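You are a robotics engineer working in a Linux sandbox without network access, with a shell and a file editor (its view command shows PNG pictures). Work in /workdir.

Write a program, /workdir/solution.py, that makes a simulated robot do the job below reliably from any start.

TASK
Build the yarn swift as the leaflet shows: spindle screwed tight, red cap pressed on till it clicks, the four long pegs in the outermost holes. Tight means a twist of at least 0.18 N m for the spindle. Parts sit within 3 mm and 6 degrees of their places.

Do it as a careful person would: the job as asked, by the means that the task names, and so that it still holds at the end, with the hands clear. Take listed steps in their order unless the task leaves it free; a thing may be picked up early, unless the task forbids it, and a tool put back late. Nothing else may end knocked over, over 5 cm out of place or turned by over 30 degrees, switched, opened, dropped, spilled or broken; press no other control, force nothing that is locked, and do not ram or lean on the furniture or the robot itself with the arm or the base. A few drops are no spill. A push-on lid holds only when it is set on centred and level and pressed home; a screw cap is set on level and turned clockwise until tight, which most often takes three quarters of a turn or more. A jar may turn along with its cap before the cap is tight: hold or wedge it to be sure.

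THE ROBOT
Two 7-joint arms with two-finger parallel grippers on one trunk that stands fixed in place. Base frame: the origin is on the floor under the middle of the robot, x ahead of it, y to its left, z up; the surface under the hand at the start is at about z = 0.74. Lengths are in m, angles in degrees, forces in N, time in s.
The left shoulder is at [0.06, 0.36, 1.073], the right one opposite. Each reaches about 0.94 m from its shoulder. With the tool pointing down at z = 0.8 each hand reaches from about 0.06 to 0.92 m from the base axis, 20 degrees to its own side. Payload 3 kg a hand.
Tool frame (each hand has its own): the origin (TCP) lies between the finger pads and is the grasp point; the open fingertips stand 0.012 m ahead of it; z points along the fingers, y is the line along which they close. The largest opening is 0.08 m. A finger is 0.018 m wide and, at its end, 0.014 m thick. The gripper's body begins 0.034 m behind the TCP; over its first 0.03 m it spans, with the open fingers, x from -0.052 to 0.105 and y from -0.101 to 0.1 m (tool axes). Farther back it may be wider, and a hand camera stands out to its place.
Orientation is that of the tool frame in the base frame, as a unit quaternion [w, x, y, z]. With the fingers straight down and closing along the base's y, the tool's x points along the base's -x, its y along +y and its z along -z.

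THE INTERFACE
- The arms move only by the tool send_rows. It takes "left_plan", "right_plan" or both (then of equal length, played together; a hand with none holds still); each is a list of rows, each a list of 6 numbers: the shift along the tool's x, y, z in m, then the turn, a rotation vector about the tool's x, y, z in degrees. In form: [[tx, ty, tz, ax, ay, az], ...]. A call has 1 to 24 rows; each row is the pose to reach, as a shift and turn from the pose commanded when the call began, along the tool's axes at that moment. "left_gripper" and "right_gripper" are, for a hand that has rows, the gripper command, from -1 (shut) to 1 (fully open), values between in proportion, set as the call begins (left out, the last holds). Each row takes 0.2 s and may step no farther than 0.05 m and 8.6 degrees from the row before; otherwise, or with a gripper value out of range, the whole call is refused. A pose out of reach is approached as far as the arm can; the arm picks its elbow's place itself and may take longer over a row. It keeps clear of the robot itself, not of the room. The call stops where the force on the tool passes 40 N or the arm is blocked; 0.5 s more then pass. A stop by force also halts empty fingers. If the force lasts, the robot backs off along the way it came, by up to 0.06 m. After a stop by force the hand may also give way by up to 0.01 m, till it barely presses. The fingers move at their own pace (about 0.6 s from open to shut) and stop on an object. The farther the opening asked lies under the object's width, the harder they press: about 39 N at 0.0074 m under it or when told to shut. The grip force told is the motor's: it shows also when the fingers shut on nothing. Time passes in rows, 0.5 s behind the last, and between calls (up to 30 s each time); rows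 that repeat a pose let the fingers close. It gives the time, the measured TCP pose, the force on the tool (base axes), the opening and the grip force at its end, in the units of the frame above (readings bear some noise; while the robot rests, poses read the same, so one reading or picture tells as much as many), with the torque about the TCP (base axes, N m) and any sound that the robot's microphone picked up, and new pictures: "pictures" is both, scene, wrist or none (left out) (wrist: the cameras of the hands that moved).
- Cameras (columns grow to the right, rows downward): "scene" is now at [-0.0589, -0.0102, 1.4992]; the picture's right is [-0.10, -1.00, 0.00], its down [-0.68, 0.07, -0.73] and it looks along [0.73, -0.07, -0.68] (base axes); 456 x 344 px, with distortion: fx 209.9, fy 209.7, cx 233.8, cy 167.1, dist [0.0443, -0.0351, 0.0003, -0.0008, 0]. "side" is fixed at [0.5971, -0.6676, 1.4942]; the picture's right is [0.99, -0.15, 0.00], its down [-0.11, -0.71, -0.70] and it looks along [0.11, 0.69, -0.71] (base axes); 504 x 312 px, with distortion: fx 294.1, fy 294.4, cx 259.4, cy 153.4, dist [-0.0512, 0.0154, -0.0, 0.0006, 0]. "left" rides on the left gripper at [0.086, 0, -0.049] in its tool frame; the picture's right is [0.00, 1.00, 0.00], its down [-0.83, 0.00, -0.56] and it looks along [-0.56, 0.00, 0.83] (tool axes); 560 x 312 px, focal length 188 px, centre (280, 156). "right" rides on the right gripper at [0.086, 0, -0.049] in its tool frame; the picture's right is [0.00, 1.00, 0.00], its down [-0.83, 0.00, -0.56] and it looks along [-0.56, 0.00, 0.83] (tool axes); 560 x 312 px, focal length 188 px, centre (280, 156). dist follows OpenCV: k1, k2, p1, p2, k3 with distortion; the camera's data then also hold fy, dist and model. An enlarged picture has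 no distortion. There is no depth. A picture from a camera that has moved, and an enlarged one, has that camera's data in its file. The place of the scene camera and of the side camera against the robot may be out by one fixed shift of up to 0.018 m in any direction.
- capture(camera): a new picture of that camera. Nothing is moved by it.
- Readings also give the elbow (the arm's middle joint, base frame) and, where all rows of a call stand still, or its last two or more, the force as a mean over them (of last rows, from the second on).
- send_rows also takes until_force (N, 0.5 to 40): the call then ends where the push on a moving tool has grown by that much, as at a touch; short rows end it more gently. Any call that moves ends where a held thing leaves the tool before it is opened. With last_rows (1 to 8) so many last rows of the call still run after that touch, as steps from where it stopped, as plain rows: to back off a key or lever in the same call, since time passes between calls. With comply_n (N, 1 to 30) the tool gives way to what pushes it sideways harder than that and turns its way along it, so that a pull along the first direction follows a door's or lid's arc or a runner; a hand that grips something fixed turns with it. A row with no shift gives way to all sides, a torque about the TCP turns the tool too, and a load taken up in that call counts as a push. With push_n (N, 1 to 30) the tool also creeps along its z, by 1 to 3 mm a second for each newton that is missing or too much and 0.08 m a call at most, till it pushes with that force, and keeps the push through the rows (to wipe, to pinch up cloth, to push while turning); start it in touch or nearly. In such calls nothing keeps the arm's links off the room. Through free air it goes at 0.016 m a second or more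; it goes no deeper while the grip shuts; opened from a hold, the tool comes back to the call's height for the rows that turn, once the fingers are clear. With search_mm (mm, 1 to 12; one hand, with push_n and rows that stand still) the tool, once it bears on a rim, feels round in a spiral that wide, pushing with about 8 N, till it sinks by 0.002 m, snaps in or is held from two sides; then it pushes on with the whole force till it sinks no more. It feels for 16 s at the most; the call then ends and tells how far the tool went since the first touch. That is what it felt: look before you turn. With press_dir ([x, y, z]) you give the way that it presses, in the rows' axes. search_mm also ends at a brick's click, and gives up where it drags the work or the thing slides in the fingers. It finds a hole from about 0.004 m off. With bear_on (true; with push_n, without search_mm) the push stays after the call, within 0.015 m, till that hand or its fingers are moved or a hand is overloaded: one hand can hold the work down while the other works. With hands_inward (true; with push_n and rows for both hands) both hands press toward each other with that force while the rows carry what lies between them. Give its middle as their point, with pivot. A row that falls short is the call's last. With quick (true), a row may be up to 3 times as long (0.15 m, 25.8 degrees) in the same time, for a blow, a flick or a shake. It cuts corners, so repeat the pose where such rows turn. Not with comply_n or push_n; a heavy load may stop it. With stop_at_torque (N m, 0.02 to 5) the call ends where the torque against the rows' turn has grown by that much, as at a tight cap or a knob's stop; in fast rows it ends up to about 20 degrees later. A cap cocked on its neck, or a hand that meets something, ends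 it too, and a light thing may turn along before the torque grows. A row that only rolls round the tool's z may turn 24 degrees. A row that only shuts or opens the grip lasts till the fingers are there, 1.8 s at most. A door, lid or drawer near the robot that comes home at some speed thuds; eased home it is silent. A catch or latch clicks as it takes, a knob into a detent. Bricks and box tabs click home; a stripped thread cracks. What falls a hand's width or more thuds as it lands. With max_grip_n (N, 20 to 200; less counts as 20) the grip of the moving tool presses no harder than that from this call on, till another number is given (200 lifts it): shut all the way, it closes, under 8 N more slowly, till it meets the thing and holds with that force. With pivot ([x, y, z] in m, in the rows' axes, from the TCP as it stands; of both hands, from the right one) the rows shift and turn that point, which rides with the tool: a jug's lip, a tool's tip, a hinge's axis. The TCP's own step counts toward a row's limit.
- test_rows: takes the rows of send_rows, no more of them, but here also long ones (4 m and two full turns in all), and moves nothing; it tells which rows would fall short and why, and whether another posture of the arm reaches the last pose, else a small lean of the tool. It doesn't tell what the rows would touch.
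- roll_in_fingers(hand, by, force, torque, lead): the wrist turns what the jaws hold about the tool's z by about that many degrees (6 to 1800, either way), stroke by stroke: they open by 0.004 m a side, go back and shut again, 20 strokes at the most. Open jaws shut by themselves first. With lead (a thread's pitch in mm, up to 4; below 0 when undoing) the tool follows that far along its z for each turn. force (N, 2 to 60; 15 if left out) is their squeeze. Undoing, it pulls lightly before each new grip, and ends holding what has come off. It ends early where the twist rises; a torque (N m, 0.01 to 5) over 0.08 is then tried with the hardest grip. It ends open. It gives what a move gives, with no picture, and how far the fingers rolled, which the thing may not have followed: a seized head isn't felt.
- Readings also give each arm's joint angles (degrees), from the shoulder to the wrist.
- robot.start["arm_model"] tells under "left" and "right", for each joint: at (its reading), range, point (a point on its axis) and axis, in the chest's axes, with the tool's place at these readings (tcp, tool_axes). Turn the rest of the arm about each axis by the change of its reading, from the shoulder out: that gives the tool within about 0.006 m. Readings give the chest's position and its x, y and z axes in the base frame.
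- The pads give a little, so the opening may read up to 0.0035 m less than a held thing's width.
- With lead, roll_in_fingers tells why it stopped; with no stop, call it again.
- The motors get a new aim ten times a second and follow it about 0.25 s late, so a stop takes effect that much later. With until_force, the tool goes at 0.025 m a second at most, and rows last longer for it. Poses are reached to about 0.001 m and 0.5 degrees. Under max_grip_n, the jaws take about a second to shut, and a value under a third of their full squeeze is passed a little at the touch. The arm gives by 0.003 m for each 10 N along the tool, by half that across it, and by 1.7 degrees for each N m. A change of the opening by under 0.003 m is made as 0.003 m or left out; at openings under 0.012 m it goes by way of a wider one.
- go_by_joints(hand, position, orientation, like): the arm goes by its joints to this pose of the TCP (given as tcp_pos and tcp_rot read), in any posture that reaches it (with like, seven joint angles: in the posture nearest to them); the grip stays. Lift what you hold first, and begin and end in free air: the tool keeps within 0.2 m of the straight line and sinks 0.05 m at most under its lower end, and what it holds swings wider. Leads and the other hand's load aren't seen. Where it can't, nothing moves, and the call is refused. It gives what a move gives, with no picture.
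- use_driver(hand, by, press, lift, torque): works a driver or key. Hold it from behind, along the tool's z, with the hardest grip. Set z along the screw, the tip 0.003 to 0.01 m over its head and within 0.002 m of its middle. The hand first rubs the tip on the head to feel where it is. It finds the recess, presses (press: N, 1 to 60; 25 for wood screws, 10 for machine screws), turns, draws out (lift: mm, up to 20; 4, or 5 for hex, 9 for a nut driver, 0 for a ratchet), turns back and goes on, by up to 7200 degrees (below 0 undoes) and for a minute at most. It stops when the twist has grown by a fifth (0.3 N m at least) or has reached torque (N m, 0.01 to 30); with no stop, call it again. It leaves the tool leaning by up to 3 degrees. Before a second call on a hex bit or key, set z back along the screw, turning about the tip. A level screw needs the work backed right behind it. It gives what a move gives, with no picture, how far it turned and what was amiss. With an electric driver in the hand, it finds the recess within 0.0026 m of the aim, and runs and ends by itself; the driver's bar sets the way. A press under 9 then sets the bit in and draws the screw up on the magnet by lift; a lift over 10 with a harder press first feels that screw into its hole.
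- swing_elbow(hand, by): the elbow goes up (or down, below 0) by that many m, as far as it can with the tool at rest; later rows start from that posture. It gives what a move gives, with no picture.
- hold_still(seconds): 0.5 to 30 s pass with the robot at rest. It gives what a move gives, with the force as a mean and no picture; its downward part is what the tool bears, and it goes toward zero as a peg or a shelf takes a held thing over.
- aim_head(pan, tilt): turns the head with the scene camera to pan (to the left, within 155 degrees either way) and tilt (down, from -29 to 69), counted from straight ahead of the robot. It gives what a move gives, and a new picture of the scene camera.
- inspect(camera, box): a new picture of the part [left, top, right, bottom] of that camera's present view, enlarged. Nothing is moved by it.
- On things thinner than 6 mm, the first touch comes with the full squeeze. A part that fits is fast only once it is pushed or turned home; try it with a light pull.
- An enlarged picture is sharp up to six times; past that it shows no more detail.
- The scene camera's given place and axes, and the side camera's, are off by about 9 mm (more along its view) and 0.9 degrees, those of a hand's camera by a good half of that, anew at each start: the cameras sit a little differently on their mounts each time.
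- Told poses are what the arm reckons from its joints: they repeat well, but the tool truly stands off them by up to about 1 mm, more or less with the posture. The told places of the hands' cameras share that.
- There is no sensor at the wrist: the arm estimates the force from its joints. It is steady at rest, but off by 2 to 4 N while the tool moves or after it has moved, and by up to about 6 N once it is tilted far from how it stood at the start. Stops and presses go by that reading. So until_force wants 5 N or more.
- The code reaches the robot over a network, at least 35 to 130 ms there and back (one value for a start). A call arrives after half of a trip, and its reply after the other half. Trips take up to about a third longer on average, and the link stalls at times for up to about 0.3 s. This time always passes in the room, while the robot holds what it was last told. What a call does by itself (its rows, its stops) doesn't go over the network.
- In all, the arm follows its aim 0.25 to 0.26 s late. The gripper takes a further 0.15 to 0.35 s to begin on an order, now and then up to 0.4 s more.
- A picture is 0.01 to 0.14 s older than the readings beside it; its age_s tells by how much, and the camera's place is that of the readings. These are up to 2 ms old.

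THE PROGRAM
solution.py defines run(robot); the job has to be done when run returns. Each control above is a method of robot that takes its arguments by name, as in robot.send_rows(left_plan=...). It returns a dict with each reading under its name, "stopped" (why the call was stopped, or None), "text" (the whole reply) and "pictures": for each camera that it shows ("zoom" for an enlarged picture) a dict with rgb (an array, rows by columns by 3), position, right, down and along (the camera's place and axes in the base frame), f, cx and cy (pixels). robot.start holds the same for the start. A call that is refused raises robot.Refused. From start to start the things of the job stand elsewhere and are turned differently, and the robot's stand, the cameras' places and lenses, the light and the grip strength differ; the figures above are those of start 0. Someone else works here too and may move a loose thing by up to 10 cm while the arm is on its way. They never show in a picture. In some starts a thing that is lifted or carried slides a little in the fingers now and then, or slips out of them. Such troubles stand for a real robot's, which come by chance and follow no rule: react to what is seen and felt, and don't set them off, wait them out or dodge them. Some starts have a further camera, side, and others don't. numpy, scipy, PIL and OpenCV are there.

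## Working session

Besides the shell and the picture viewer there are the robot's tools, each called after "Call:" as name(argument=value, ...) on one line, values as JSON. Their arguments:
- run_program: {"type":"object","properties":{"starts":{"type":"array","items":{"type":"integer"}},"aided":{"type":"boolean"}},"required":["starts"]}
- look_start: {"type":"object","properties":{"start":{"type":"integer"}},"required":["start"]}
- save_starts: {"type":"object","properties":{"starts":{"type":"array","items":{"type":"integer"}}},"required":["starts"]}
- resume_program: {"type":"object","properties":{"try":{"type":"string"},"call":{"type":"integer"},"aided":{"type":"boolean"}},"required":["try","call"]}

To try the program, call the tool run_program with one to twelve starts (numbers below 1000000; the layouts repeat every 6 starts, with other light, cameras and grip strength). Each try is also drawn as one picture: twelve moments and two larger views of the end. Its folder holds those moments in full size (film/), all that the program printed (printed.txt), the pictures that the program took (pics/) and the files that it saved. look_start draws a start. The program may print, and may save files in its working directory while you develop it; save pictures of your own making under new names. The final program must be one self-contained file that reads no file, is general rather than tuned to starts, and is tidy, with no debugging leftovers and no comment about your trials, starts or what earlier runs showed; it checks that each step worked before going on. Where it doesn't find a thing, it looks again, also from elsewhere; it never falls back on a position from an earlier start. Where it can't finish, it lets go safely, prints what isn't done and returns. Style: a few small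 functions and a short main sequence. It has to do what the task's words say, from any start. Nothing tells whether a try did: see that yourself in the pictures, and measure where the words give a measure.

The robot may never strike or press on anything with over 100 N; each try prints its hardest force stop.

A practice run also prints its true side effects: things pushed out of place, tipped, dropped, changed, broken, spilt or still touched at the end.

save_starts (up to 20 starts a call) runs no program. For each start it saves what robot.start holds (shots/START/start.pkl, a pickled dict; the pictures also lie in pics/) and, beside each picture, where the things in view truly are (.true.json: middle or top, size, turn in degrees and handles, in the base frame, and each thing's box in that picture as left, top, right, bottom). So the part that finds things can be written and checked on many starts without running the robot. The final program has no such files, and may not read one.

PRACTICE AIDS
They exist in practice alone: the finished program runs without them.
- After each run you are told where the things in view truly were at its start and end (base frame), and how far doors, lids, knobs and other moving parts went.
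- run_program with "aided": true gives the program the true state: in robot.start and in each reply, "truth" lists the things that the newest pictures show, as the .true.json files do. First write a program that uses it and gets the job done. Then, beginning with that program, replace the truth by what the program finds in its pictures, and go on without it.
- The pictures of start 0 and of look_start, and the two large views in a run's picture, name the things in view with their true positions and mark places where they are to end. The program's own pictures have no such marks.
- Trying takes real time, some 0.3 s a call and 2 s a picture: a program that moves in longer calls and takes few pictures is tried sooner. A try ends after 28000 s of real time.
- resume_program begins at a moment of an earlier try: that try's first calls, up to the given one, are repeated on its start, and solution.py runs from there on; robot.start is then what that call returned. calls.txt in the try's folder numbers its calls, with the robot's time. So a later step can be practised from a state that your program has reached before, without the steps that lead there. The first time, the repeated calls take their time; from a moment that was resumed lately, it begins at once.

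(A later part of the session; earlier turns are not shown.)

Call:
run_program(starts=[0], aided=true)

```text
start 0: the program ran to its end; ended at 21 s after 37 calls; force stops 0; side effects: none; picture: runs/003_start0/film.png
truly, at the start (base frame, m): swift foot middle [0.806, -0.067, 0.75], turned -117.0 degrees; cross foot middle [0.804, 0.177, 0.75], turned 2.0 degrees; spacer ring middle [0.867, -0.288, 0.777], turned -92.0 degrees; bearing washer middle [0.865, -0.353, 0.774], turned -92.0 degrees; top washer middle [0.864, -0.408, 0.774], turned -92.0 degrees; dark swift arm middle [0.678, -0.097, 0.748], turned -90.0 degrees; pale swift arm middle [0.594, -0.103, 0.748], turned -88.0 degrees; skein peg middle [0.757, 0.283, 0.798], turned -87.0 degrees; skein peg middle [0.802, 0.285, 0.798], turned -87.0 degrees; skein peg middle [0.847, 0.287, 0.798], turned -87.0 degrees; skein peg middle [0.892, 0.289, 0.798], turned -87.0 degrees; yarn end peg middle [0.712, 0.281, 0.773], turned -87.0 degrees; spindle middle [0.796, -0.301, 0.786], turned -92.0 degrees; spindle cap middle [0.794, -0.381, 0.776], turned -92.0 degrees; peg holder middle [0.802, 0.285, 0.75], turned -87.0 degrees; parts board middle [0.83, -0.342, 0.758], turned -92.0 degrees
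truly, at the end (base frame, m): swift foot middle [0.806, -0.067, 0.75], turned -117.0 degrees; cross foot middle [0.804, 0.177, 0.75], turned 2.0 degrees; spacer ring middle [0.867, -0.288, 0.777], turned -92.0 degrees; bearing washer middle [0.865, -0.353, 0.774], turned -92.0 degrees; top washer middle [0.864, -0.408, 0.774], turned -92.0 degrees; dark swift arm middle [0.678, -0.097, 0.748], turned -90.0 degrees; pale swift arm middle [0.594, -0.103, 0.748], turned -88.0 degrees; skein peg middle [0.757, 0.283, 0.798], turned -87.0 degrees; skein peg middle [0.802, 0.285, 0.798], turned -87.0 degrees; skein peg middle [0.847, 0.287, 0.798], turned -87.0 degrees; skein peg middle [0.892, 0.289, 0.798], turned -87.0 degrees; yarn end peg middle [0.712, 0.281, 0.773], turned -87.0 degrees; spindle middle [0.796, -0.301, 0.786], turned -92.0 degrees; spindle cap middle [0.794, -0.381, 0.776], turned -92.0 degrees; parts board middle [0.83, -0.342, 0.758], turned -92.0 degrees; peg holder middle [0.802, 0.285, 0.75], turned -87.0 degrees
1, -7.000e-04,  5.613e-01]), 'along': array([ 0.5613,  0.0021, -0.8276]), 'f': 751.5, 'cx': 332.0, 'cy': -28.0, 'age_s': 0.088} [197, 163, 337, 241]
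{'position': array([ 0.7039, -0.3404,  0.9192]), 'right': array([-3.0e-04,  1.0e+00,  1.9e-03]), 'down': array([ 8.274e-01, -8.000e-04,  5.616e-01]), 'along': array([ 0.5616,  0.0018, -0.8274]), 'f': 751.5, 'cx': 528.0, 'cy': -24.0, 'age_s': 0.102} [148, 162, 288, 240]
{'position': array([ 0.7142, -0.0671,  0.9192]), 'right': array([-7.0e-04,  1.0e+00,  1.4e-03]), 'down': array([ 8.276e-01, -2.000e-04,  5.612e-01]), 'along': array([ 0.5612,  0.0015, -0.8276]), 'f': 751.5, 'cx': 284.0, 'cy': 232.0, 'age_s': 0.091} [209, 98, 349, 176]
{'position': array([ 0.5739, -0.1001,  0.9192]), 'right': array([-4.0e-04,  1.0e+00,  2.5e-03]), 'down': array([ 0.8271, -0.0011,  0.562 ]), 'along': array([ 0.562 ,  0.0022, -0.8271]), 'f': 751.5, 'cx': 272.0, 'cy': 192.0, 'age_s': 0.114} [212, 108, 352, 186]
{'position': array([ 0.4644, -0.1005,  0.919 ]), 'right': array([-5.0e-04,  1.0e+00,  2.3e-03]), 'down': array([ 0.8264, -0.0009,  0.5631]), 'along': array([ 0.5631,  0.0022, -0.8264]), 'f': 563.6, 'cx': 289.0, 'cy': 126.0, 'age_s': 0.115} [184, 114, 370, 218]
{'position': array([ 0.6011, -0.3398,  0.8293]), 'right': array([-0.0031,  1.    ,  0.0038]), 'down': array([ 0.4363, -0.002 ,  0.8998]), 'along': array([ 0.8998,  0.0044, -0.4363]), 'f': 939.4, 'cx': 95.0, 'cy': -109.0, 'age_s': 0.096} [261, 178, 373, 240]
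{'position': array([ 0.6011, -0.3399,  0.8293]), 'right': array([-0.003 ,  1.    ,  0.0038]), 'down': array([ 0.4363, -0.0021,  0.8998]), 'along': array([ 0.8998,  0.0044, -0.4363]), 'f': 939.4, 'cx': 485.0, 'cy': -14.0, 'age_s': 0.109} [183, 159, 295, 221]
{'position': array([ 0.601 , -0.3399,  0.8293]), 'right': array([-0.003 ,  1.    ,  0.0038]), 'down': array([ 0.4363, -0.0021,  0.8998]), 'along': array([ 0.8998,  0.0043, -0.4363]), 'f': 939.4, 'cx': 100.0, 'cy': -89.0, 'age_s': 0.109} [260, 174, 372, 236]
{'position': array([ 0.601 , -0.3399,  0.8293]), 'right': array([-0.003 ,  1.    ,  0.0038]), 'down': array([ 0.4364, -0.0021,  0.8998]), 'along': array([ 0.8998,  0.0043, -0.4364]), 'f': 930.4, 'cx': 334.5, 'cy': -74.3, 'age_s': 0.088} [213, 171, 325, 234]
{'position': array([ 0.601 , -0.3399,  0.8293]), 'right': array([-0.0029,  1.    ,  0.0038]), 'down': array([ 0.4364, -0.0021,  0.8998]), 'along': array([ 0.8998,  0.0043, -0.4364]), 'f': 930.4, 'cx': 527.6, 'cy': -74.3, 'age_s': 0.102} [174, 171, 286, 234]
```

```bash
cd /workdir; cat > dev/mont.py <<'EOF'
import sys, cv2, numpy as np, glob, os
def mont(files, out, cols=3, rot=False, label=True, scale=1):
    ims=[]
    for f in files:
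        i=cv2.imread(f)
        if rot: i=cv2.rotate(i,cv2.ROTATE_180)
        if scale!=1: i=cv2.resize(i,None,fx=scale,fy=scale,interpolation=cv2.INTER_AREA if scale<1 else cv2.INTER_CUBIC)
        if label: cv2.putText(i,os.path.basename(f)[:-4],(3,13),0,0.45,(0,255,255),1)
        ims.append(i)
    h=max(i.shape[0] for i in ims); w=max(i.shape[1] for i in ims)
    ims=[cv2.copyMakeBorder(i,0,h-i.shape[0],0,w-i.shape[1],0) for i in ims]
    while len(ims)%cols: ims.append(np.zeros_like(ims[0]))
    cv2.imwrite(out,np.vstack([np.hstack(ims[i:i+cols]) for i in range(0,len(ims),cols)]))
if __name__=='__main__':
    a=sys.argv[1:]; rot='-r' in a
    sc=[float(x[2:]) for x in a if x.startswith('-s')]
    a=[x for x in a if not x.startswith('-')]
    mont(a[2:],a[0],int(a[1]),rot,scale=sc[0] if sc else 1)
EOF
Z=(runs/003_start0/pics/*zoom.png); echo ${#Z[@]}; python3 dev/mont.py pics/a.png 3 -r ${Z[@]:0:9}; python3 dev/mont.py pics/b.png 3 -r ${Z[@]:9:13}
```

```text
22
```

View /workdir/pics/a.png

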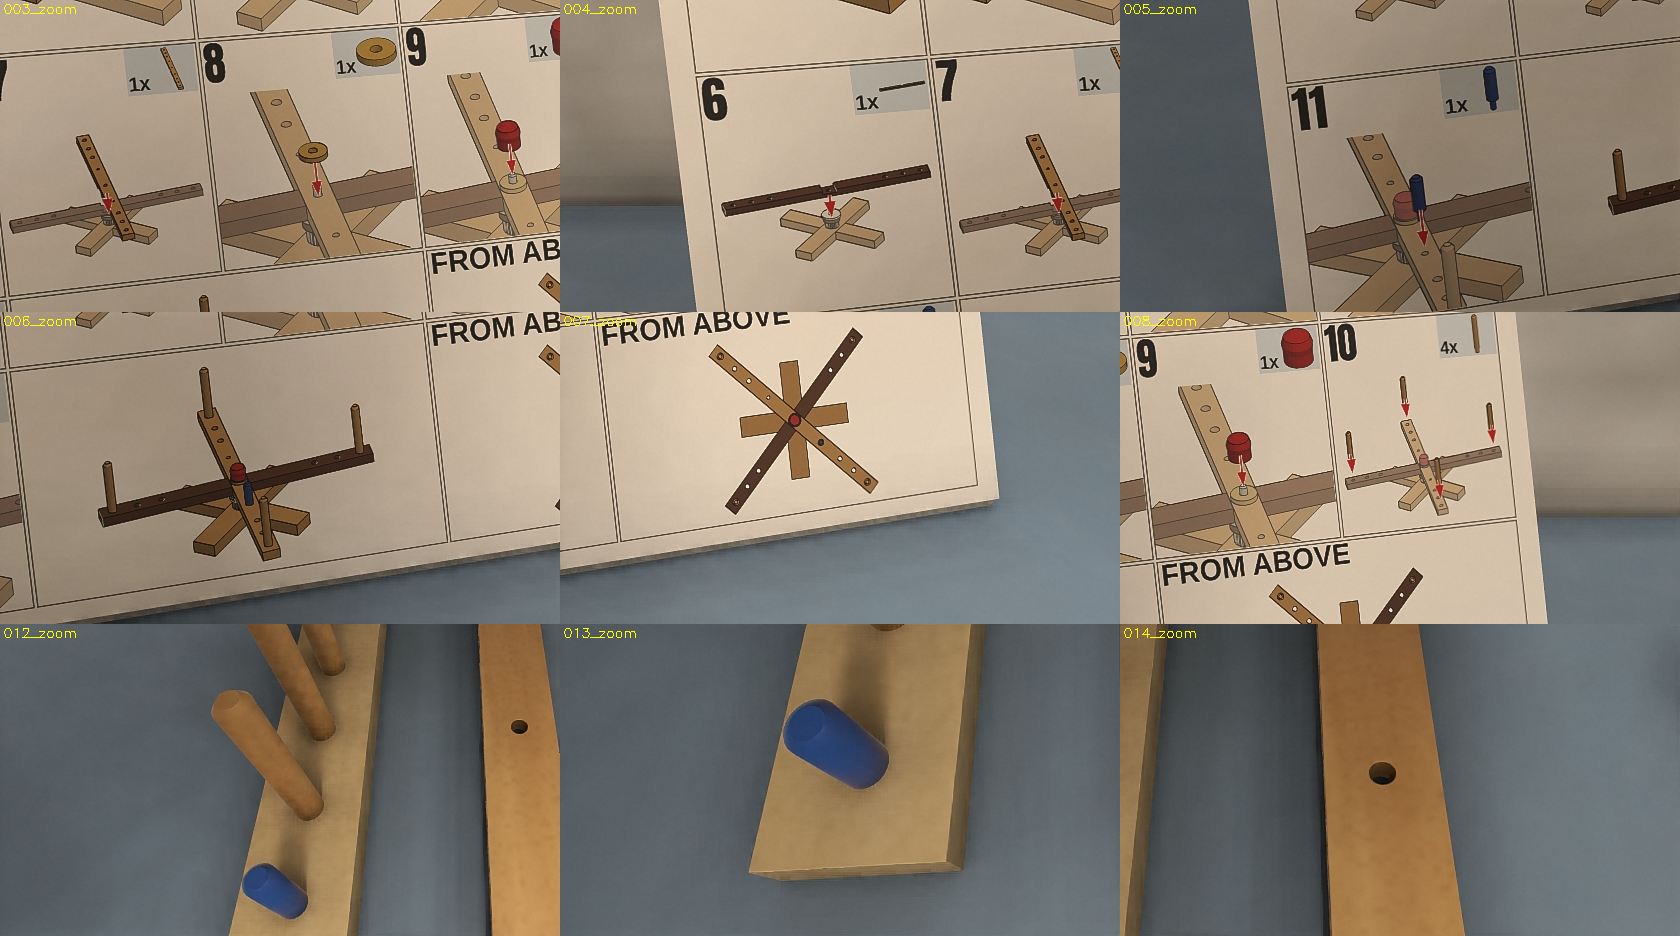

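View /workdir/pics/b.png

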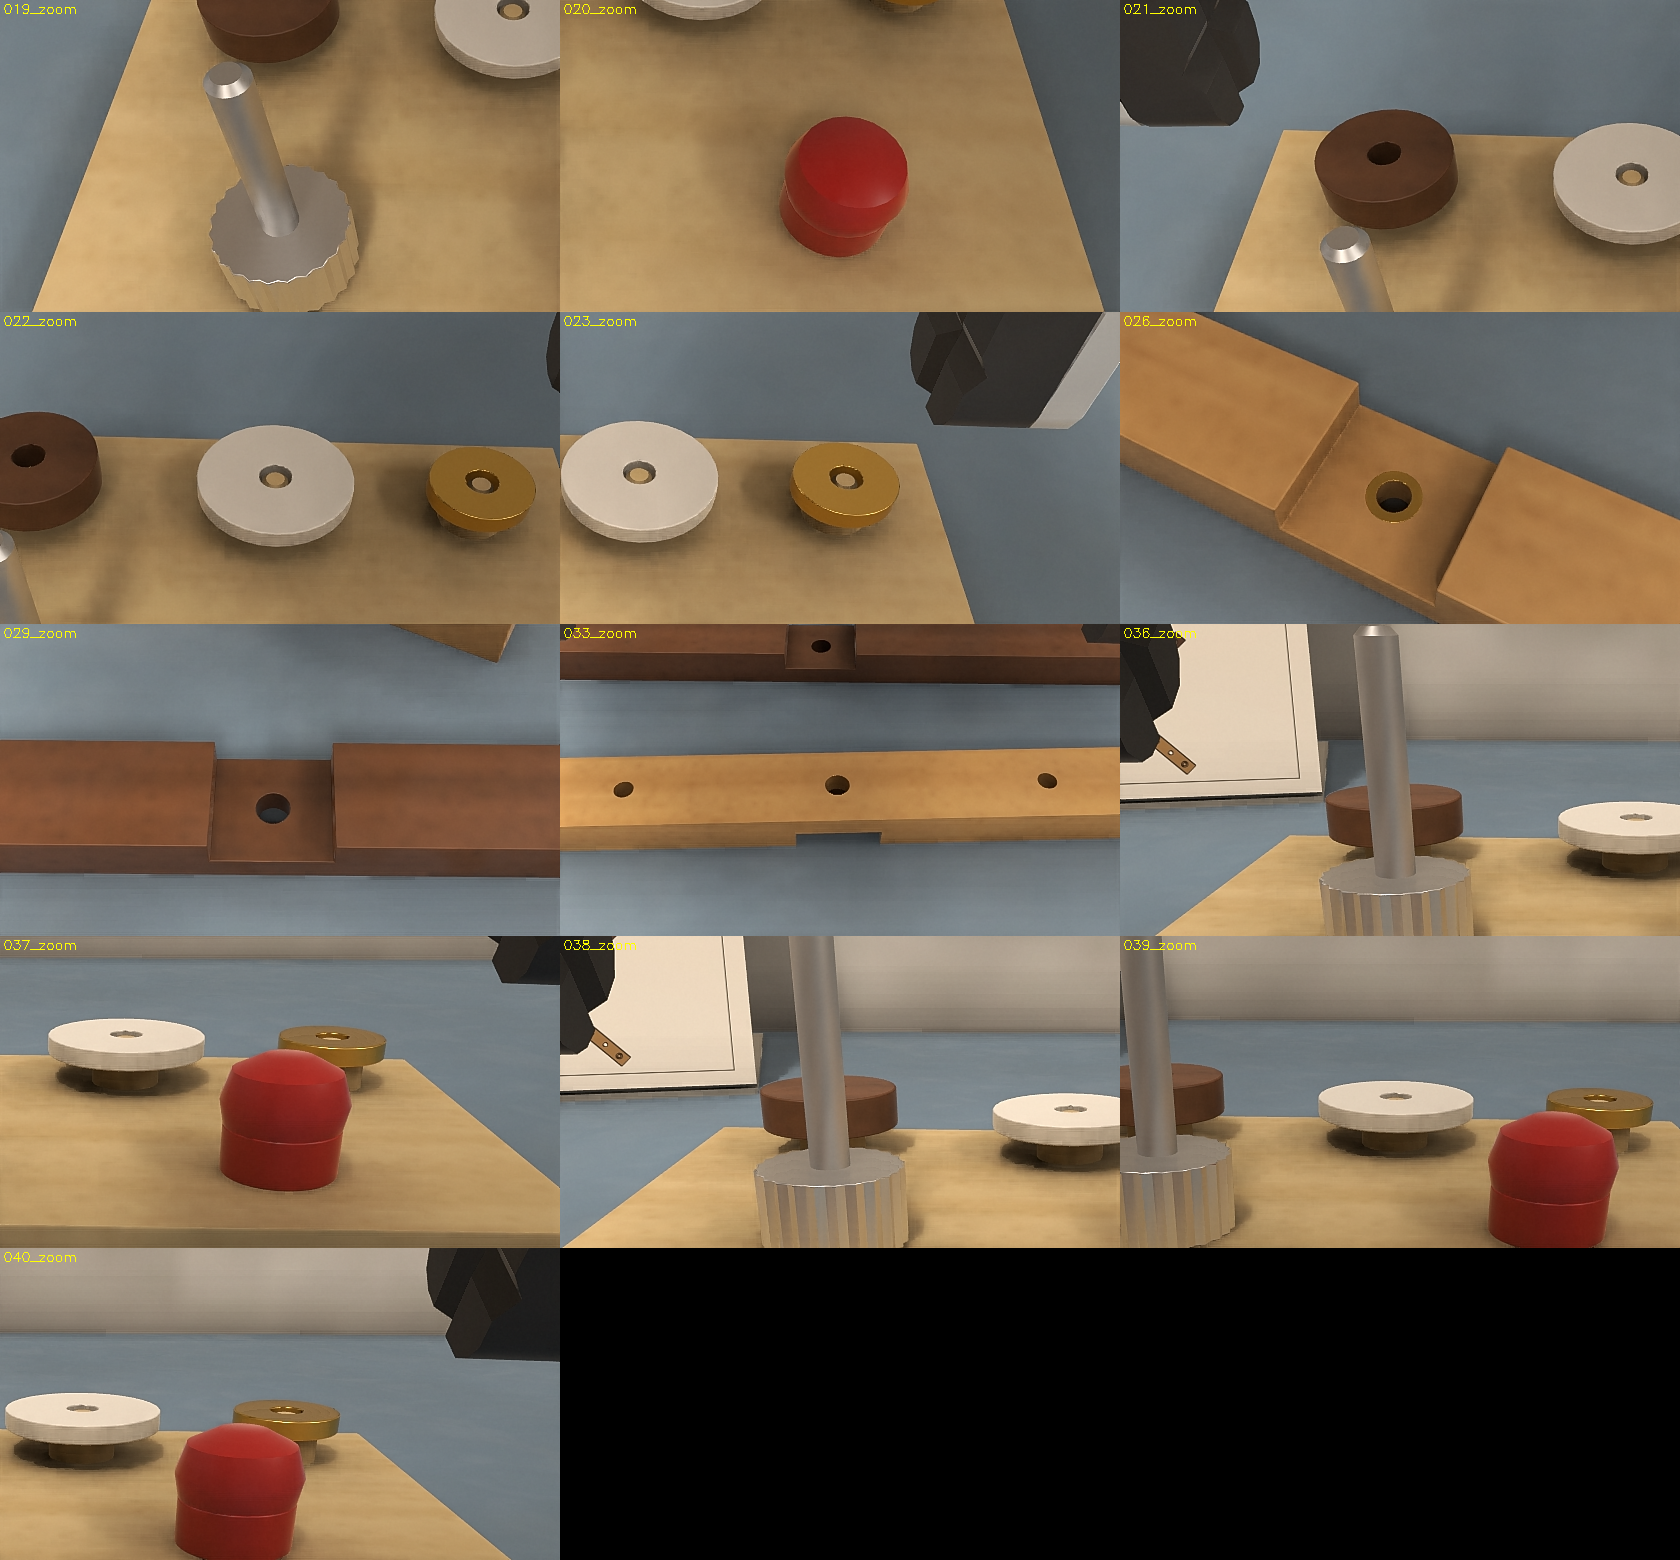

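```bash
cd /workdir; cat > dev/kin.py <<'EOF'
import pickle, numpy as np
s=pickle.load(open('shots/0/start.pkl','rb'))
for side in ('left','right'):
    m=s['arm_model'][side]; P=np.array(m['point']); A=np.array(m['axis'])
    print(side, np.linalg.norm(P[3]-P[0]), np.linalg.norm(P[4]-P[3]), np.array(m['tcp'])-P[5])
EOF
python3 dev/kin.py
cat > dev/base.py <<'EOF'
import numpy as np, cv2, time, re
from scipy.spatial.transform import Rotation as Rot
np.set_printoptions(precision=4, suppress=True, linewidth=160)
def quat_R(q):
    return Rot.from_quat([q[1], q[2], q[3], q[0]]).as_matrix()
DOWN = quat_R([0, 0, 1, 0])
def rz(d): return Rot.from_euler('z', d, degrees=True).as_matrix()
def ry(d): return Rot.from_euler('y', d, degrees=True).as_matrix()
def rx(d): return Rot.from_euler('x', d, degrees=True).as_matrix()
def tool(yaw, tilt=0): return rz(yaw) @ ry(tilt) @ DOWN
def unit(a): return np.array([np.cos(np.radians(a)), np.sin(np.radians(a)), 0])
def V(*a): return np.array(a, float)
def wrap(a, m=360): return (a + m / 2) % m - m / 2
STD = ('time','left_','right_','chest','head pan')
class Bot:
    def __init__(s, robot):
        s.r = robot; s.last = robot.start
    def call(s, name, **kw):
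        r = getattr(s.r, name)(**kw)
        if 'left_tcp_pos' in r: s.last = r
        extra = [l for l in r['text'].split('\n') if not l.startswith(STD) and 'joints allow' not in l]
        if extra and name not in ('inspect','capture'): print('   [%s]' % name, extra)
        return r
    def truth(s, names=None, cam='scene'):
        r = s.call('capture', camera=cam); out = {}
        T = r['truth']; T = T['things'] if isinstance(T, dict) else T
        for t in T:
            out.setdefault(t['name'], []).append(t)
            if names and t['name'] in names: print('   T', t['name'], t['centre'], t['yaw'], t['tilt'], t['foot_top_z'], {k:v for k,v in t.items() if k not in ('name','centre','yaw','tilt','foot_top_z','size','box')})
        return out
class Hand:
    def __init__(s, bot, name):
        s.b, s.n = bot, name; s.sg = 1 if name == 'left' else -1
    @property
    def p(s): return np.array(s.b.last[s.n + '_tcp_pos'], float)
    @property
    def R(s): return quat_R(s.b.last[s.n + '_tcp_rot'])
    @property
    def F(s): return np.array(s.b.last[s.n + '_wrist_force'], float)
    @property
    def yaw(s):
        y = s.R[:, 1]; a = np.degrees(np.arctan2(-y[0], y[1]))
        p = s.p; h = np.degrees(np.arctan2(p[1] - s.sg * 0.36, p[0] - 0.06)) + s.sg * s.b.last[s.n + '_joint angles'][6]
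        return h + wrap(a - h)
    @property
    def tilt(s):
        M = rz(-s.yaw) @ s.R @ DOWN.T
        return np.degrees(np.arctan2(M[0, 2], M[2, 2]))
    def st(s, tag=''):
        l = s.b.last
        print(f"{tag:14s} t={l['time']:.1f} {s.n[0]} p={s.p} yaw={s.yaw:.1f} tilt={s.tilt:.1f} F={s.F} T={l[s.n+'_ft_torque']} op={l[s.n+'_opening']} gf={l[s.n+'_gripper_force']}")
    def move(s, p=None, yaw=None, tilt=None, step=0.04, turn=7.5, grip=None, hold=0, **kw):
        p0, y0, t0 = s.p, s.yaw, s.tilt
        p = p0 if p is None else np.array(p, float); yaw = y0 if yaw is None else yaw; tilt = t0 if tilt is None else tilt
        n = max(1, int(np.ceil(max(np.linalg.norm(p - p0) / step, np.hypot(yaw - y0, tilt - t0) / turn))))
        poses = [(p0 + (p - p0) * f, tool(y0 + (yaw - y0) * f, t0 + (tilt - t0) * f)) for f in np.arange(1, n + 1) / n]
        poses += [poses[-1]] * hold
        return s.follow(poses, grip, **kw)
    def follow(s, poses, grip=None, **kw):
        k = int(np.ceil(len(poses) / 22)); size = int(np.ceil(len(poses) / k))
        for i in range(0, len(poses), size):
            p0, R0 = s.p, s.R
            rows = [list(map(float, np.r_[R0.T @ (q - p0), Rot.from_matrix(R0.T @ Q).as_rotvec(degrees=True)])) for q, Q in poses[i:i + size]]
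            a = {s.n + '_plan': rows}
            if grip is not None: a[s.n + '_gripper'] = grip
            r = s.b.call('send_rows', **a, **kw)
            if r['stopped']: break
        return r
    def jaws(s, w, n=5, **kw):
        return s.b.call('send_rows', **{s.n + '_plan': [[0] * 6] * n, s.n + '_gripper': float(np.clip(w / 0.04 - 1, -1, 1))}, **kw)
    def rows(s, rows, **kw):
        return s.b.call('send_rows', **{s.n + '_plan': [list(map(float, r)) for r in rows]}, **kw)
    def zoom(s, pt, k=3):
        R, p = s.R, s.p
        c = p + R @ V(0.086, 0, -0.049); d = R.T @ (np.array(pt) - c)
        z = d @ V(-0.5618, 0, 0.8273); u = 280 + 188 * d[1] / z; v = 156 + 188 * (d @ V(-0.8273, 0, -0.5618)) / z
        w, h = 280 / k, 156 / k
        u = np.clip(u, w, 560 - w); v = np.clip(v, h, 312 - h)
        return s.b.call('inspect', camera=s.n, box=[int(u - w), int(v - h), int(u + w), int(v + h)])
def G(w): return float(np.clip(w / 0.04 - 1, -1, 1))
EOF
cat dev/base.py > solution.py; cat >> solution.py <<'EOF'
def run(robot):
    b = Bot(robot); L, R = Hand(b,'left'), Hand(b,'right')
    L.move([0.5,0.45,1.0])
    for (x,y,yw,ty) in ((0.594,-0.103,-88,0.57),(0.678,-0.097,-90,0.645)):
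        R.move([x,y-0.03,0.85], yw+180, 0, grip=G(0.05)); R.st('over')
        R.move([x,y-0.03,0.754], step=0.02, hold=1); R.st('down')
        R.jaws(0); R.st('shut')
        R.move([x,y-0.03,0.775], step=0.01); R.st('lift')
        R.zoom(R.p, 2)
        R.move([ty,-0.48,0.775], 90, step=0.025); R.st('carried')
        b.truth(['pale swift arm','dark swift arm'],'right')
        R.move([ty,-0.48,0.75], step=0.005, until_force=6); R.st('set')
        R.jaws(0.05); R.move(R.p+V(0,0,0.1))
    # foot
    c = V(0.806,-0.067,0.755); g = c + 0.05*unit(-117)
    R.move(g+V(0,0,0.1), 63, 0, grip=G(0.065)); R.st('over foot'); print(b.last['right_joint angles'])
    R.move(g, step=0.02, hold=1); R.st('down'); R.jaws(0); R.st('shut')
    R.move(g+V(0,0,0.015), step=0.01); R.st('lift')
    R.move(V(0.67,-0.07,0.77), 90, step=0.025); R.st('carried')
    R.move(V(0.67,-0.07,0.75), step=0.005, until_force=6); R.st('set')
    R.jaws(0.065); R.move(R.p+V(0,0,0.1)); R.zoom([0.67,-0.02,0.75],4)
    R.move([0.6,-0.4,0.95], 90)
    T = b.truth(['swift foot','cross foot'])
    # cross foot
    c = V(0.804,0.177,0.757); g = c - 0.036*unit(2)
    L.move(g+V(0,0,0.15), 2-180, 10, grip=G(0.065)); L.st('over cross'); print(b.last['left_joint angles'])
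    L.move(g, step=0.02, hold=1); L.st('down'); L.jaws(0); L.st('shut')
    L.move(g+V(0,0,0.04), step=0.01); L.st('lift'); L.zoom(c+V(0,0,0.04),2)
EOF
```

```text
left 0.3265713704536881 0.39272486552292557 [ 0.0814 -0.0334 -0.2071]
right 0.3265428915165663 0.3927623454456906 [ 0.0876  0.0078 -0.207 ]
```

Call:
run_program(starts=[0], aided=true)

```text
start 0: the program ran to its end; ended at 65 s after 38 calls; force stops 0; side effects: swift cross is still touched; picture: runs/004_start0/film.png
truly, at the start (base frame, m): swift foot middle [0.806, -0.067, 0.75], turned -117.0 degrees; cross foot middle [0.804, 0.177, 0.75], turned 2.0 degrees; spacer ring middle [0.867, -0.288, 0.777], turned -92.0 degrees; bearing washer middle [0.865, -0.353, 0.774], turned -92.0 degrees; top washer middle [0.864, -0.408, 0.774], turned -92.0 degrees; dark swift arm middle [0.678, -0.097, 0.748], turned -90.0 degrees; pale swift arm middle [0.594, -0.103, 0.748], turned -88.0 degrees; skein peg middle [0.757, 0.283, 0.798], turned -87.0 degrees; skein peg middle [0.802, 0.285, 0.798], turned -87.0 degrees; skein peg middle [0.847, 0.287, 0.798], turned -87.0 degrees; skein peg middle [0.892, 0.289, 0.798], turned -87.0 degrees; yarn end peg middle [0.712, 0.281, 0.773], turned -87.0 degrees; spindle middle [0.796, -0.301, 0.786], turned -92.0 degrees; spindle cap middle [0.794, -0.381, 0.776], turned -92.0 degrees; peg holder middle [0.802, 0.285, 0.75], turned -87.0 degrees; parts board middle [0.83, -0.342, 0.758], turned -92.0 degrees
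truly, at the end (base frame, m): swift foot middle [0.67, -0.019, 0.75], turned -90.0 degrees; cross foot middle [0.804, 0.177, 0.791], turned 2.0 degrees; spacer ring middle [0.867, -0.288, 0.777], turned -92.0 degrees; bearing washer middle [0.865, -0.353, 0.774], turned -92.0 degrees; top washer middle [0.864, -0.408, 0.774], turned -92.0 degrees; dark swift arm middle [0.651, -0.451, 0.748], turned -89.0 degrees; pale swift arm middle [0.571, -0.451, 0.748], turned -90.0 degrees; skein peg middle [0.757, 0.283, 0.798], turned -86.0 degrees; skein peg middle [0.802, 0.285, 0.798], turned -87.0 degrees; skein peg middle [0.847, 0.287, 0.798], turned -87.0 degrees; skein peg middle [0.892, 0.289, 0.798], turned -87.0 degrees; yarn end peg middle [0.712, 0.281, 0.773], turned -87.0 degrees; spindle middle [0.796, -0.301, 0.786], turned -92.0 degrees; spindle cap middle [0.794, -0.381, 0.776], turned -92.0 degrees; peg holder middle [0.802, 0.285, 0.75], turned -87.0 degrees; parts board middle [0.83, -0.342, 0.758], turned -92.0 degrees
 gf=0.0
shut           t=25.3 r p=[ 0.6784 -0.127   0.7538] yaw=90.2 tilt=0.1 F=[0.2 0.7 0.2] T=[0.05, 0.02, 0.07] op=0.0296 gf=38.8
lift           t=26.4 r p=[ 0.6778 -0.1265  0.775 ] yaw=90.2 tilt=0.2 F=[ 2.1  0.3 -3.9] T=[-0.1, 0.27, 0.03] op=0.0296 gf=38.5
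carried        t=30.1 r p=[ 0.6451 -0.4791  0.7745] yaw=89.8 tilt=0.1 F=[ 0.8  0.8 -0.4] T=[0.03, 0.11, 0.12] op=0.0296 gf=39.4
   T dark swift arm [0.646, -0.45, 0.768] -91.0 0 [0.76, 0.777] {}
   T pale swift arm [0.571, -0.451, 0.748] -90.0 0 [0.74, 0.756] {}
   [send_rows] ["stopped in row 5 (right hand): the force on the tool changed by as much as was asked; the commanded pose now lies on the row's line, as far along as the tool got"]
set            t=32.0 r p=[ 0.6462 -0.481   0.7541] yaw=89.8 tilt=0.1 F=[ 1.5  0.4 -0.2] T=[0.07, 0.22, 0.14] op=0.0296 gf=38.5
over foot      t=38.0 r p=[ 0.7812 -0.1104  0.8546] yaw=63.3 tilt=0.2 F=[ 1.1 -0.4  0.4] T=[0.13, 0.15, -0.03] op=0.0646 gf=0.0
[9.9, 55.3, 14.3, 66.6, -13.6, 59.9, -38.3]
down           t=39.8 r p=[ 0.7848 -0.1124  0.7557] yaw=63.3 tilt=0.0 F=[ 1.8  0.7 -1. ] T=[-0.01, 0.23, 0.08] op=0.0646 gf=0.0
shut           t=41.8 r p=[ 0.7849 -0.1125  0.7557] yaw=63.3 tilt=-0.0 F=[ 1.9  0.6 -1. ] T=[0.0, 0.19, 0.09] op=0.0398 gf=39.6
lift           t=42.8 r p=[ 0.7827 -0.1117  0.769 ] yaw=63.3 tilt=0.4 F=[ 1.   1.2 -2.5] T=[-0.16, 0.3, -0.03] op=0.0398 gf=38.3
carried        t=44.4 r p=[ 0.6704 -0.0701  0.7703] yaw=90.2 tilt=0.3 F=[2.5 0.2 0.1] T=[-0.05, 0.33, 0.03] op=0.0398 gf=38.6
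   [send_rows] ["stopped in row 5 (right hand): the force on the tool changed by as much as was asked; the commanded pose now lies on the row's line, as far along as the tool got"]
set            t=46.1 r p=[ 0.6712 -0.0693  0.7554] yaw=90.0 tilt=0.2 F=[1.4 0.2 1.8] T=[0.01, 0.12, -0.01] op=0.0398 gf=39.0
   T swift foot [0.67, -0.019, 0.75] -90.0 0 [0.74, 0.76] {}
   T cross foot [0.804, 0.177, 0.75] 2.0 0 [0.74, 0.76] {}
over cross     t=57.9 l p=[0.7689 0.1766 0.9079] yaw=-177.6 tilt=10.3 F=[-0.2 -0.5 -0.7] T=[0.01, 0.05, -0.17] op=0.0649 gf=0.2
[4.1, 38.6, 13.1, 90.5, -16.4, 42.7, -152.7]
down           t=60.2 l p=[0.7677 0.1751 0.7567] yaw=-177.9 tilt=10.3 F=[ 0.3 -1.9  2.3] T=[0.26, 0.2, -0.08] op=0.0649 gf=0.1
shut           t=62.8 l p=[0.7677 0.1752 0.7566] yaw=-177.9 tilt=10.3 F=[ 0.2 -1.6  2.2] T=[0.22, 0.14, -0.08] op=0.0398 gf=39.3
lift           t=64.4 l p=[0.7672 0.1759 0.7972] yaw=-177.9 tilt=10.2 F=[ 0.8 -2.4 -0.3] T=[0.29, 0.2, -0.12] op=0.0398 gf=38.8
```

```bash
cd /workdir; head -c 1800 runs/004_start0/printed.txt; cat runs/004_start0/calls.txt | tr '\n' ';'; python3 dev/mont.py pics/a.png 3 runs/004_start0/pics/0[0-9][0-9]_{zoom,right,scene}.png
```

```text
over           t=5.4 r p=[ 0.5934 -0.1321  0.8499] yaw=92.3 tilt=0.1 F=[-0.8 -0.1  1.3] T=[0.11, -0.19, 0.07] op=0.05 gf=0.0
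down           t=7.2 r p=[ 0.594  -0.1328  0.7545] yaw=92.1 tilt=-0.0 F=[0.6 1.7 0.4] T=[0.01, 0.12, 0.06] op=0.05 gf=0.1
shut           t=9.2 r p=[ 0.5939 -0.1328  0.7546] yaw=91.9 tilt=-0.0 F=[0.4 1.8 0.5] T=[-0.12, 0.12, 0.02] op=0.0296 gf=38.8
lift           t=10.3 r p=[ 0.5942 -0.1336  0.7751] yaw=91.9 tilt=0.1 F=[ 2.8 -0.2 -3.3] T=[0.2, 0.36, 0.05] op=0.0296 gf=38.5
carried        t=13.8 r p=[ 0.57   -0.4797  0.7738] yaw=89.8 tilt=-0.1 F=[ 2.2  1.6 -0.5] T=[-0.06, 0.27, 0.0] op=0.0296 gf=39.2
   T dark swift arm [0.678, -0.097, 0.748] -90.0 0 [0.74, 0.756] {}
   T pale swift arm [0.57, -0.451, 0.767] -90.0 0 [0.759, 0.776] {}
   [send_rows] ["stopped in row 5 (right hand): the force on the tool changed by as much as was asked; the commanded pose now lies on the row's line, as far along as the tool got"]
set            t=15.7 r p=[ 0.5707 -0.4802  0.7542] yaw=89.8 tilt=-0.1 F=[0.4 0.9 2. ] T=[0.08, 0.09, 0.16] op=0.0296 gf=39.7
over           t=21.5 r p=[ 0.6769 -0.1269  0.849 ] yaw=90.2 tilt=0.3 F=[ 1.1  0.8 -0.3] T=[-0.2, 0.2, 0.07] op=0.0496 gf=0.0
down           t=23.3 r p=[ 0.6784 -0.1269  0.7536] yaw=90.2 tilt=0.1 F=[-0.2  0.7  0.4] T=[0.04, 0.0, 0.06] op=0.0496 gf=0.0
shut           t=25.3 r p=[ 0.6784 -0.127   0.7538] yaw=90.2 tilt=0.1 F=[0.2 0.7 0.2] T=[0.05, 0.02, 0.07] op=0.0296 gf=38.8
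lift           t=26.4 r p=[ 0.6778 -0.1265  0.775 ] yaw=90.2 tilt=0.2 F=[ 2.1  0.3 -3.9] T=[-0.1, 0.27, 0.03] op=0.0296 gf=38.5
carried        t=30.1 r p=[ 0.6451 -0.4791  0.7745] yaw=89.8 tilt=0.1 F=[ 0.8  0.8 -0.4] T=[0.03, 0.11, 0.12] op=0.0296 gf=39.4
   T dark swift arm [0.646, -0.45, 0.768] -91.0 0 [0.76, 0.777] {}
   T pale swift arm [0.571, 1 2.2 s send_rows;2 5.4 s send_rows;3 7.2 s send_rows;4 9.2 s send_rows;5 10.3 s send_rows;6 10.4 s inspect;7 13.8 s send_rows;8 13.9 s capture;9 15.7 s send_rows;10 17.7 s send_rows;11 18.9 s send_rows;12 21.5 s send_rows;13 23.3 s send_rows;14 25.3 s send_rows;15 26.4 s send_rows;16 26.5 s inspect;17 30.1 s send_rows;18 30.2 s capture;19 32.0 s send_rows;20 34.0 s send_rows;21 35.2 s send_rows;22 38.0 s send_rows;23 39.8 s send_rows;24 41.8 s send_rows;25 42.8 s send_rows;26 44.4 s send_rows;27 46.1 s send_rows;28 48.1 s send_rows;29 49.3 s send_rows;30 49.4 s inspect;31 51.8 s send_rows;32 51.9 s capture;33 54.9 s send_rows;34 57.9 s send_rows;35 60.2 s send_rows;36 62.8 s send_rows;37 64.4 s send_rows;38 64.5 s inspect;
```

View /workdir/pics/a.png

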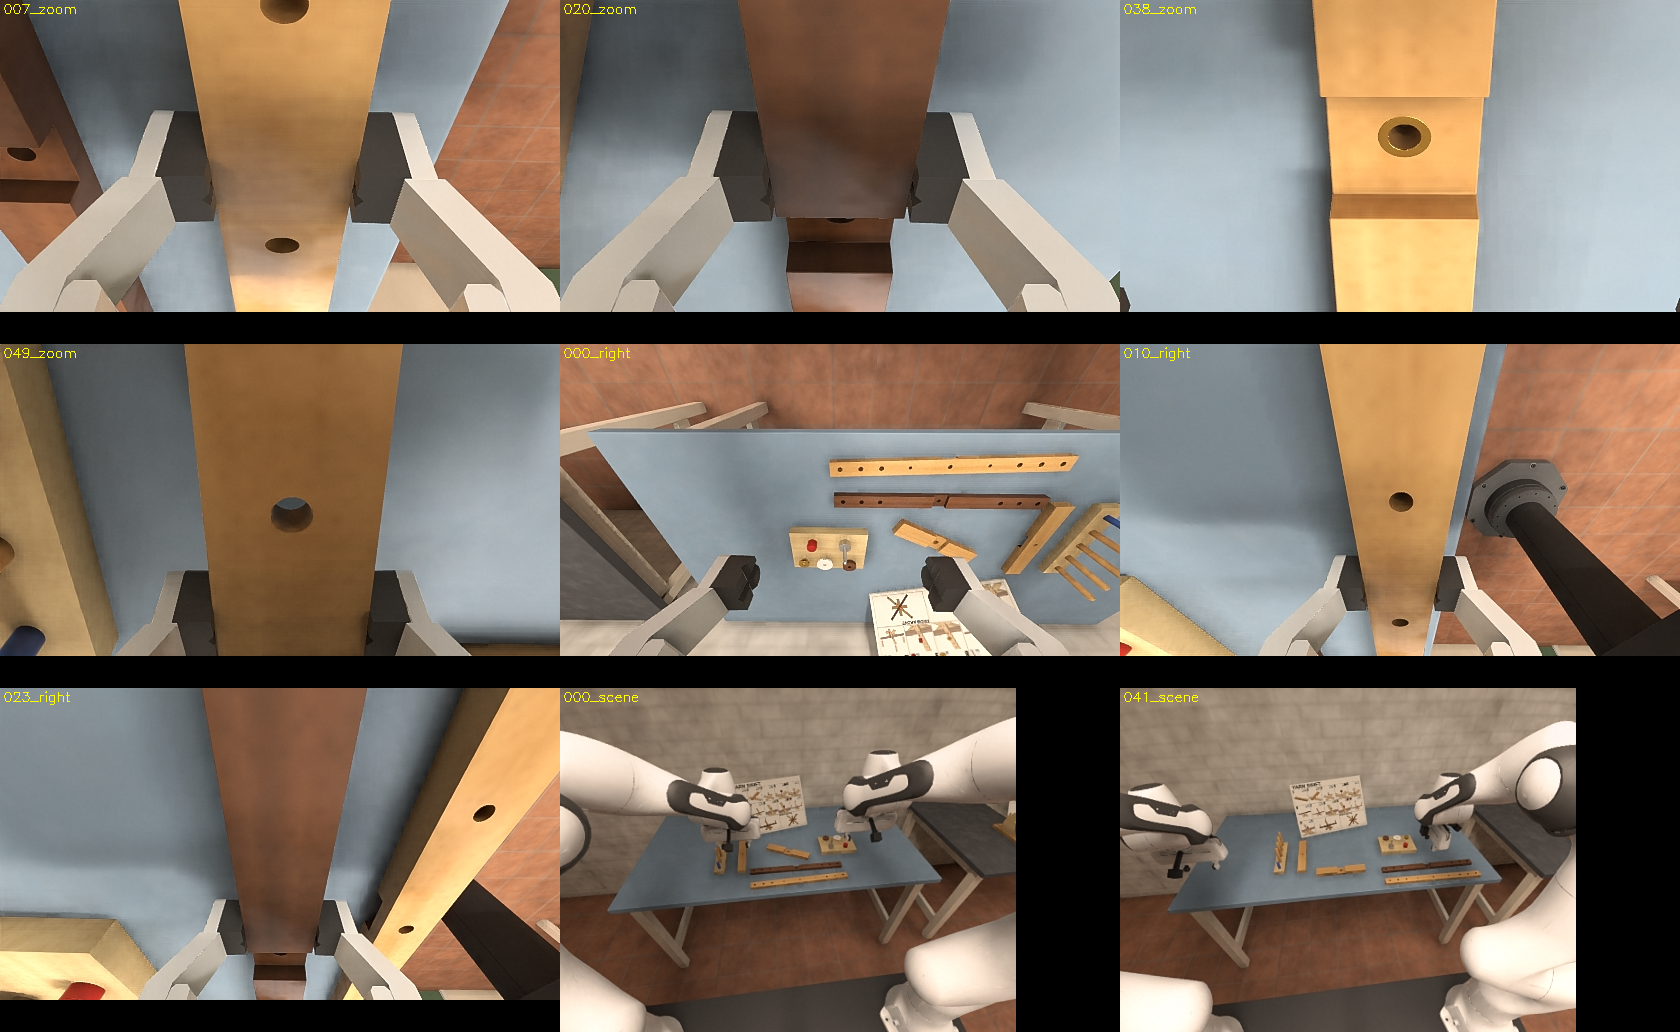

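```bash
cd /workdir; cat >> dev/base.py <<'EOF'
def fine(H, p, yaw=None, tilt=None, n=3):
    for i in range(n):
        H.move(p, yaw, tilt, step=0.02, hold=2)
        if np.linalg.norm(H.p - p) < 0.0003: break
    H.st('fine%d' % i)
EOF
cat dev/base.py > solution.py; cat >> solution.py <<'EOF'
def run(robot):
    b = Bot(robot); L, R = Hand(b,'left'), Hand(b,'right')
    g = V(0.67-0.0365,-0.019,0.78)
    L.move(g+V(0,0,0.02), -180, 10); L.st('over')
    fine(L, g, -180, 10)
    b.truth(['swift foot','cross foot'],'left')
    L.move(g-V(0,0,0.028), step=0.002, until_force=8); L.st('down')
    b.truth(['swift foot','cross foot'],'left')
    L.rows([[0]*6]*5, push_n=12, press_dir=list(L.R.T@V(0,0,-1))); L.st('push')
    b.truth(['swift foot','cross foot'],'left')
    L.jaws(0.06); L.move(L.p+V(0,0,0.08)); L.zoom([0.67,-0.019,0.76],3)
    L.move([0.55,0.4,0.95])
    b.truth(['swift foot','cross foot'])
    s = V(0.796,-0.301,0.806)
    R.move(s+V(0,0,0.08), 180, 0, grip=G(0.04)); R.st('over spindle')
    R.zoom(s,3)
    fine(R, s); R.zoom(s,3)
    R.jaws(0); R.st('shut'); R.zoom(s,3)
    R.move(s+V(0,0,0.05), step=0.005); R.st('lift'); R.zoom(R.p-V(0,0,0.03),2.5)
    R.move([0.67,-0.019,0.85], 180, 0)
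    b.truth(['swift foot','cross foot','spindle'],'right')
    R.zoom(R.p-V(0,0,0.05),3)
EOF
```

```text
(no output)
```

Call:
resume_program(try="004_start0", call=38, aided=true)

```text
start 0: the program ran to its end; ended at 97 s after 27 calls; force stops 0; side effects: swift spindle is still touched; picture: runs/005_start0/film.png
truly, at the start (base frame, m): swift foot middle [0.806, -0.067, 0.75], turned -117.0 degrees; cross foot middle [0.804, 0.177, 0.75], turned 2.0 degrees; spacer ring middle [0.867, -0.288, 0.777], turned -92.0 degrees; bearing washer middle [0.865, -0.353, 0.774], turned -92.0 degrees; top washer middle [0.864, -0.408, 0.774], turned -92.0 degrees; dark swift arm middle [0.678, -0.097, 0.748], turned -90.0 degrees; pale swift arm middle [0.594, -0.103, 0.748], turned -88.0 degrees; skein peg middle [0.757, 0.283, 0.798], turned -87.0 degrees; skein peg middle [0.802, 0.285, 0.798], turned -87.0 degrees; skein peg middle [0.847, 0.287, 0.798], turned -87.0 degrees; skein peg middle [0.892, 0.289, 0.798], turned -87.0 degrees; yarn end peg middle [0.712, 0.281, 0.773], turned -87.0 degrees; spindle middle [0.796, -0.301, 0.786], turned -92.0 degrees; spindle cap middle [0.794, -0.381, 0.776], turned -92.0 degrees; peg holder middle [0.802, 0.285, 0.75], turned -87.0 degrees; parts board middle [0.83, -0.342, 0.758], turned -92.0 degrees
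truly, at the end (base frame, m): swift foot middle [0.67, -0.02, 0.75], turned -90.0 degrees; cross foot middle [0.67, -0.021, 0.755], turned 0.0 degrees; spacer ring middle [0.867, -0.288, 0.777], turned -92.0 degrees; bearing washer middle [0.865, -0.353, 0.774], turned -92.0 degrees; top washer middle [0.864, -0.408, 0.774], turned -92.0 degrees; dark swift arm middle [0.651, -0.451, 0.748], turned -89.0 degrees; pale swift arm middle [0.571, -0.451, 0.748], turned -90.0 degrees; skein peg middle [0.757, 0.283, 0.798], turned -86.0 degrees; skein peg middle [0.802, 0.285, 0.798], turned -87.0 degrees; skein peg middle [0.847, 0.287, 0.798], turned -87.0 degrees; skein peg middle [0.892, 0.289, 0.798], turned -87.0 degrees; yarn end peg middle [0.712, 0.281, 0.773], turned -87.0 degrees; spindle middle [0.669, -0.019, 0.831], turned -92.0 degrees; spindle cap middle [0.794, -0.381, 0.776], turned -92.0 degrees; peg holder middle [0.802, 0.285, 0.75], turned -87.0 degrees; parts board middle [0.83, -0.342, 0.758], turned -92.0 degrees
over           t=66.4 l p=[ 0.6343 -0.02    0.8014] yaw=-179.9 tilt=9.9 F=[-1.8 -2.4 -0.6] T=[0.41, -0.13, -0.15] op=0.0398 gf=38.8
fine2          t=70.2 l p=[ 0.6333 -0.0194  0.78  ] yaw=-179.9 tilt=9.6 F=[ 0.7 -1.7 -0.1] T=[0.22, 0.21, -0.19] op=0.0398 gf=38.9
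   T swift foot [0.67, -0.019, 0.75] -90.0 0 [0.74, 0.76] {}
   T cross foot [0.669, -0.019, 0.773] 0.0 1 [0.762, 0.785] {}
   [send_rows] ["stopped in row 11 (left hand): the force on the tool changed by as much as was asked; the commanded pose now lies on the row's line, as far along as the tool got"]
down           t=73.0 l p=[ 0.6345 -0.0202  0.7666] yaw=-179.8 tilt=10.2 F=[ 0.5 -0.2  1. ] T=[0.1, 0.12, -0.17] op=0.0398 gf=39.3
   T swift foot [0.67, -0.02, 0.75] -90.0 0 [0.74, 0.76] {}
   T cross foot [0.67, -0.02, 0.76] 0.0 0 [0.75, 0.77] {}
push           t=74.7 l p=[ 0.6346 -0.0204  0.7664] yaw=-179.8 tilt=10.1 F=[-2.3  2.2 11.3] T=[-0.03, -0.03, -0.19] op=0.0398 gf=39.2
   T swift foot [0.67, -0.02, 0.75] -90.0 0 [0.74, 0.76] {}
   T cross foot [0.671, -0.02, 0.76] 0.0 1 [0.749, 0.77] {}
   T swift foot [0.67, -0.02, 0.75] -90.0 0 [0.74, 0.76] {}
   T cross foot [0.67, -0.021, 0.755] 0.0 15 [0.74, 0.77] {}
over spindle   t=85.0 r p=[ 0.7956 -0.3012  0.8867] yaw=180.3 tilt=0.2 F=[0.2 0.  0.9] T=[0.05, -0.06, 0.08] op=0.0398 gf=0.1
fine2          t=89.4 r p=[ 0.7968 -0.3009  0.8056] yaw=180.1 tilt=0.3 F=[1.4 0.5 1.2] T=[0.02, 0.04, 0.15] op=0.0398 gf=0.1
shut           t=91.5 r p=[ 0.7968 -0.301   0.8057] yaw=180.1 tilt=0.3 F=[1.5 0.3 1.3] T=[0.04, 0.03, 0.15] op=0.0082 gf=39.0
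lift           t=94.3 r p=[ 0.7957 -0.301   0.8561] yaw=180.0 tilt=0.3 F=[ 1.3  2.  -2.4] T=[-0.08, 0.11, 0.13] op=0.0082 gf=39.4
   T swift foot [0.67, -0.02, 0.75] -90.0 0 [0.74, 0.76] {}
   T cross foot [0.67, -0.021, 0.755] 0.0 15 [0.74, 0.77] {}
   T spindle [0.669, -0.019, 0.831] -92.0 0 [0.791, 0.871] {}
```

```bash
cd /workdir; cat runs/005_start0/calls.txt | tail -28| tr '\n' ';'; python3 dev/mont.py pics/a.png 3 runs/005_start0/pics/*_zoom.png;
cat dev/base.py > solution.py; cat >> solution.py <<'EOF'
def run(robot):
    b = Bot(robot); L, R = Hand(b,'left'), Hand(b,'right')
    L.st('start')
    def d(v, n=1, hold=1):
        p0=L.p; v=np.array(v)/1000.; rows=[np.r_[L.R.T@v*(i+1)/n,0,0,0] for i in range(n)]; rows+=[rows[-1]]*hold
        L.rows(rows); print(np.array(v)*1000, '->', (L.p-p0)*1000, 'yaw %.2f tilt %.2f'%(L.yaw,L.tilt), L.F)
    for v in ([0,0,0],[0,0,0],[0,0,10],[0,0,0],[0,0,-2],[0,0,-2],[0,0,-2],[.3,0,0],[.3,0,0],[.3,0,0],[.3,0,0],[-.3,0,0],[-.3,0,0],[-.3,0,0],[-.3,0,0],
              [0,.3,0],[0,.3,0],[0,.3,0],[0,.3,0],[0,-.3,0],[0,-.3,0],[0,-.3,0],[0,-.3,0],[0,2,0],[0,-2,0],[2,0,0],[-2,0,0],[0,0,-2],[0,0,-2]):
        d(v)
    p = L.p; p[2]=0.75
    L.move(p, step=0.002, until_force=6); L.st('down')
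    b.truth(['swift foot','cross foot'],'left')
    r=L.rows([[0]*6]*5, push_n=12, search_mm=3, press_dir=list(L.R.T@V(0,0,-1))); L.st('search')
    b.truth(['swift foot','cross foot'],'left')
    L.zoom(L.p+V(0.036,0,0),2.5)
    L.jaws(0.06); L.move(L.p+V(0,0,0.08)); L.zoom([0.67,-0.019,0.76],3)
    L.move([0.55,0.4,0.95])
    b.truth(['swift foot','cross foot'])
EOF
```

```text
38 64.5 s inspect;39 66.4 s send_rows;40 67.8 s send_rows;41 69.0 s send_rows;42 70.2 s send_rows;43 70.2 s capture;44 73.0 s send_rows;45 73.1 s capture;46 74.7 s send_rows;47 74.8 s capture;48 77.6 s send_rows;49 78.6 s send_rows;50 78.7 s inspect;51 81.7 s send_rows;52 81.8 s capture;53 85.0 s send_rows;54 85.0 s inspect;55 87.0 s send_rows;56 88.2 s send_rows;57 89.4 s send_rows;58 89.5 s inspect;59 91.5 s send_rows;60 91.5 s inspect;61 94.3 s send_rows;62 94.4 s inspect;63 96.6 s send_rows;64 96.7 s capture;65 96.8 s inspect;
```

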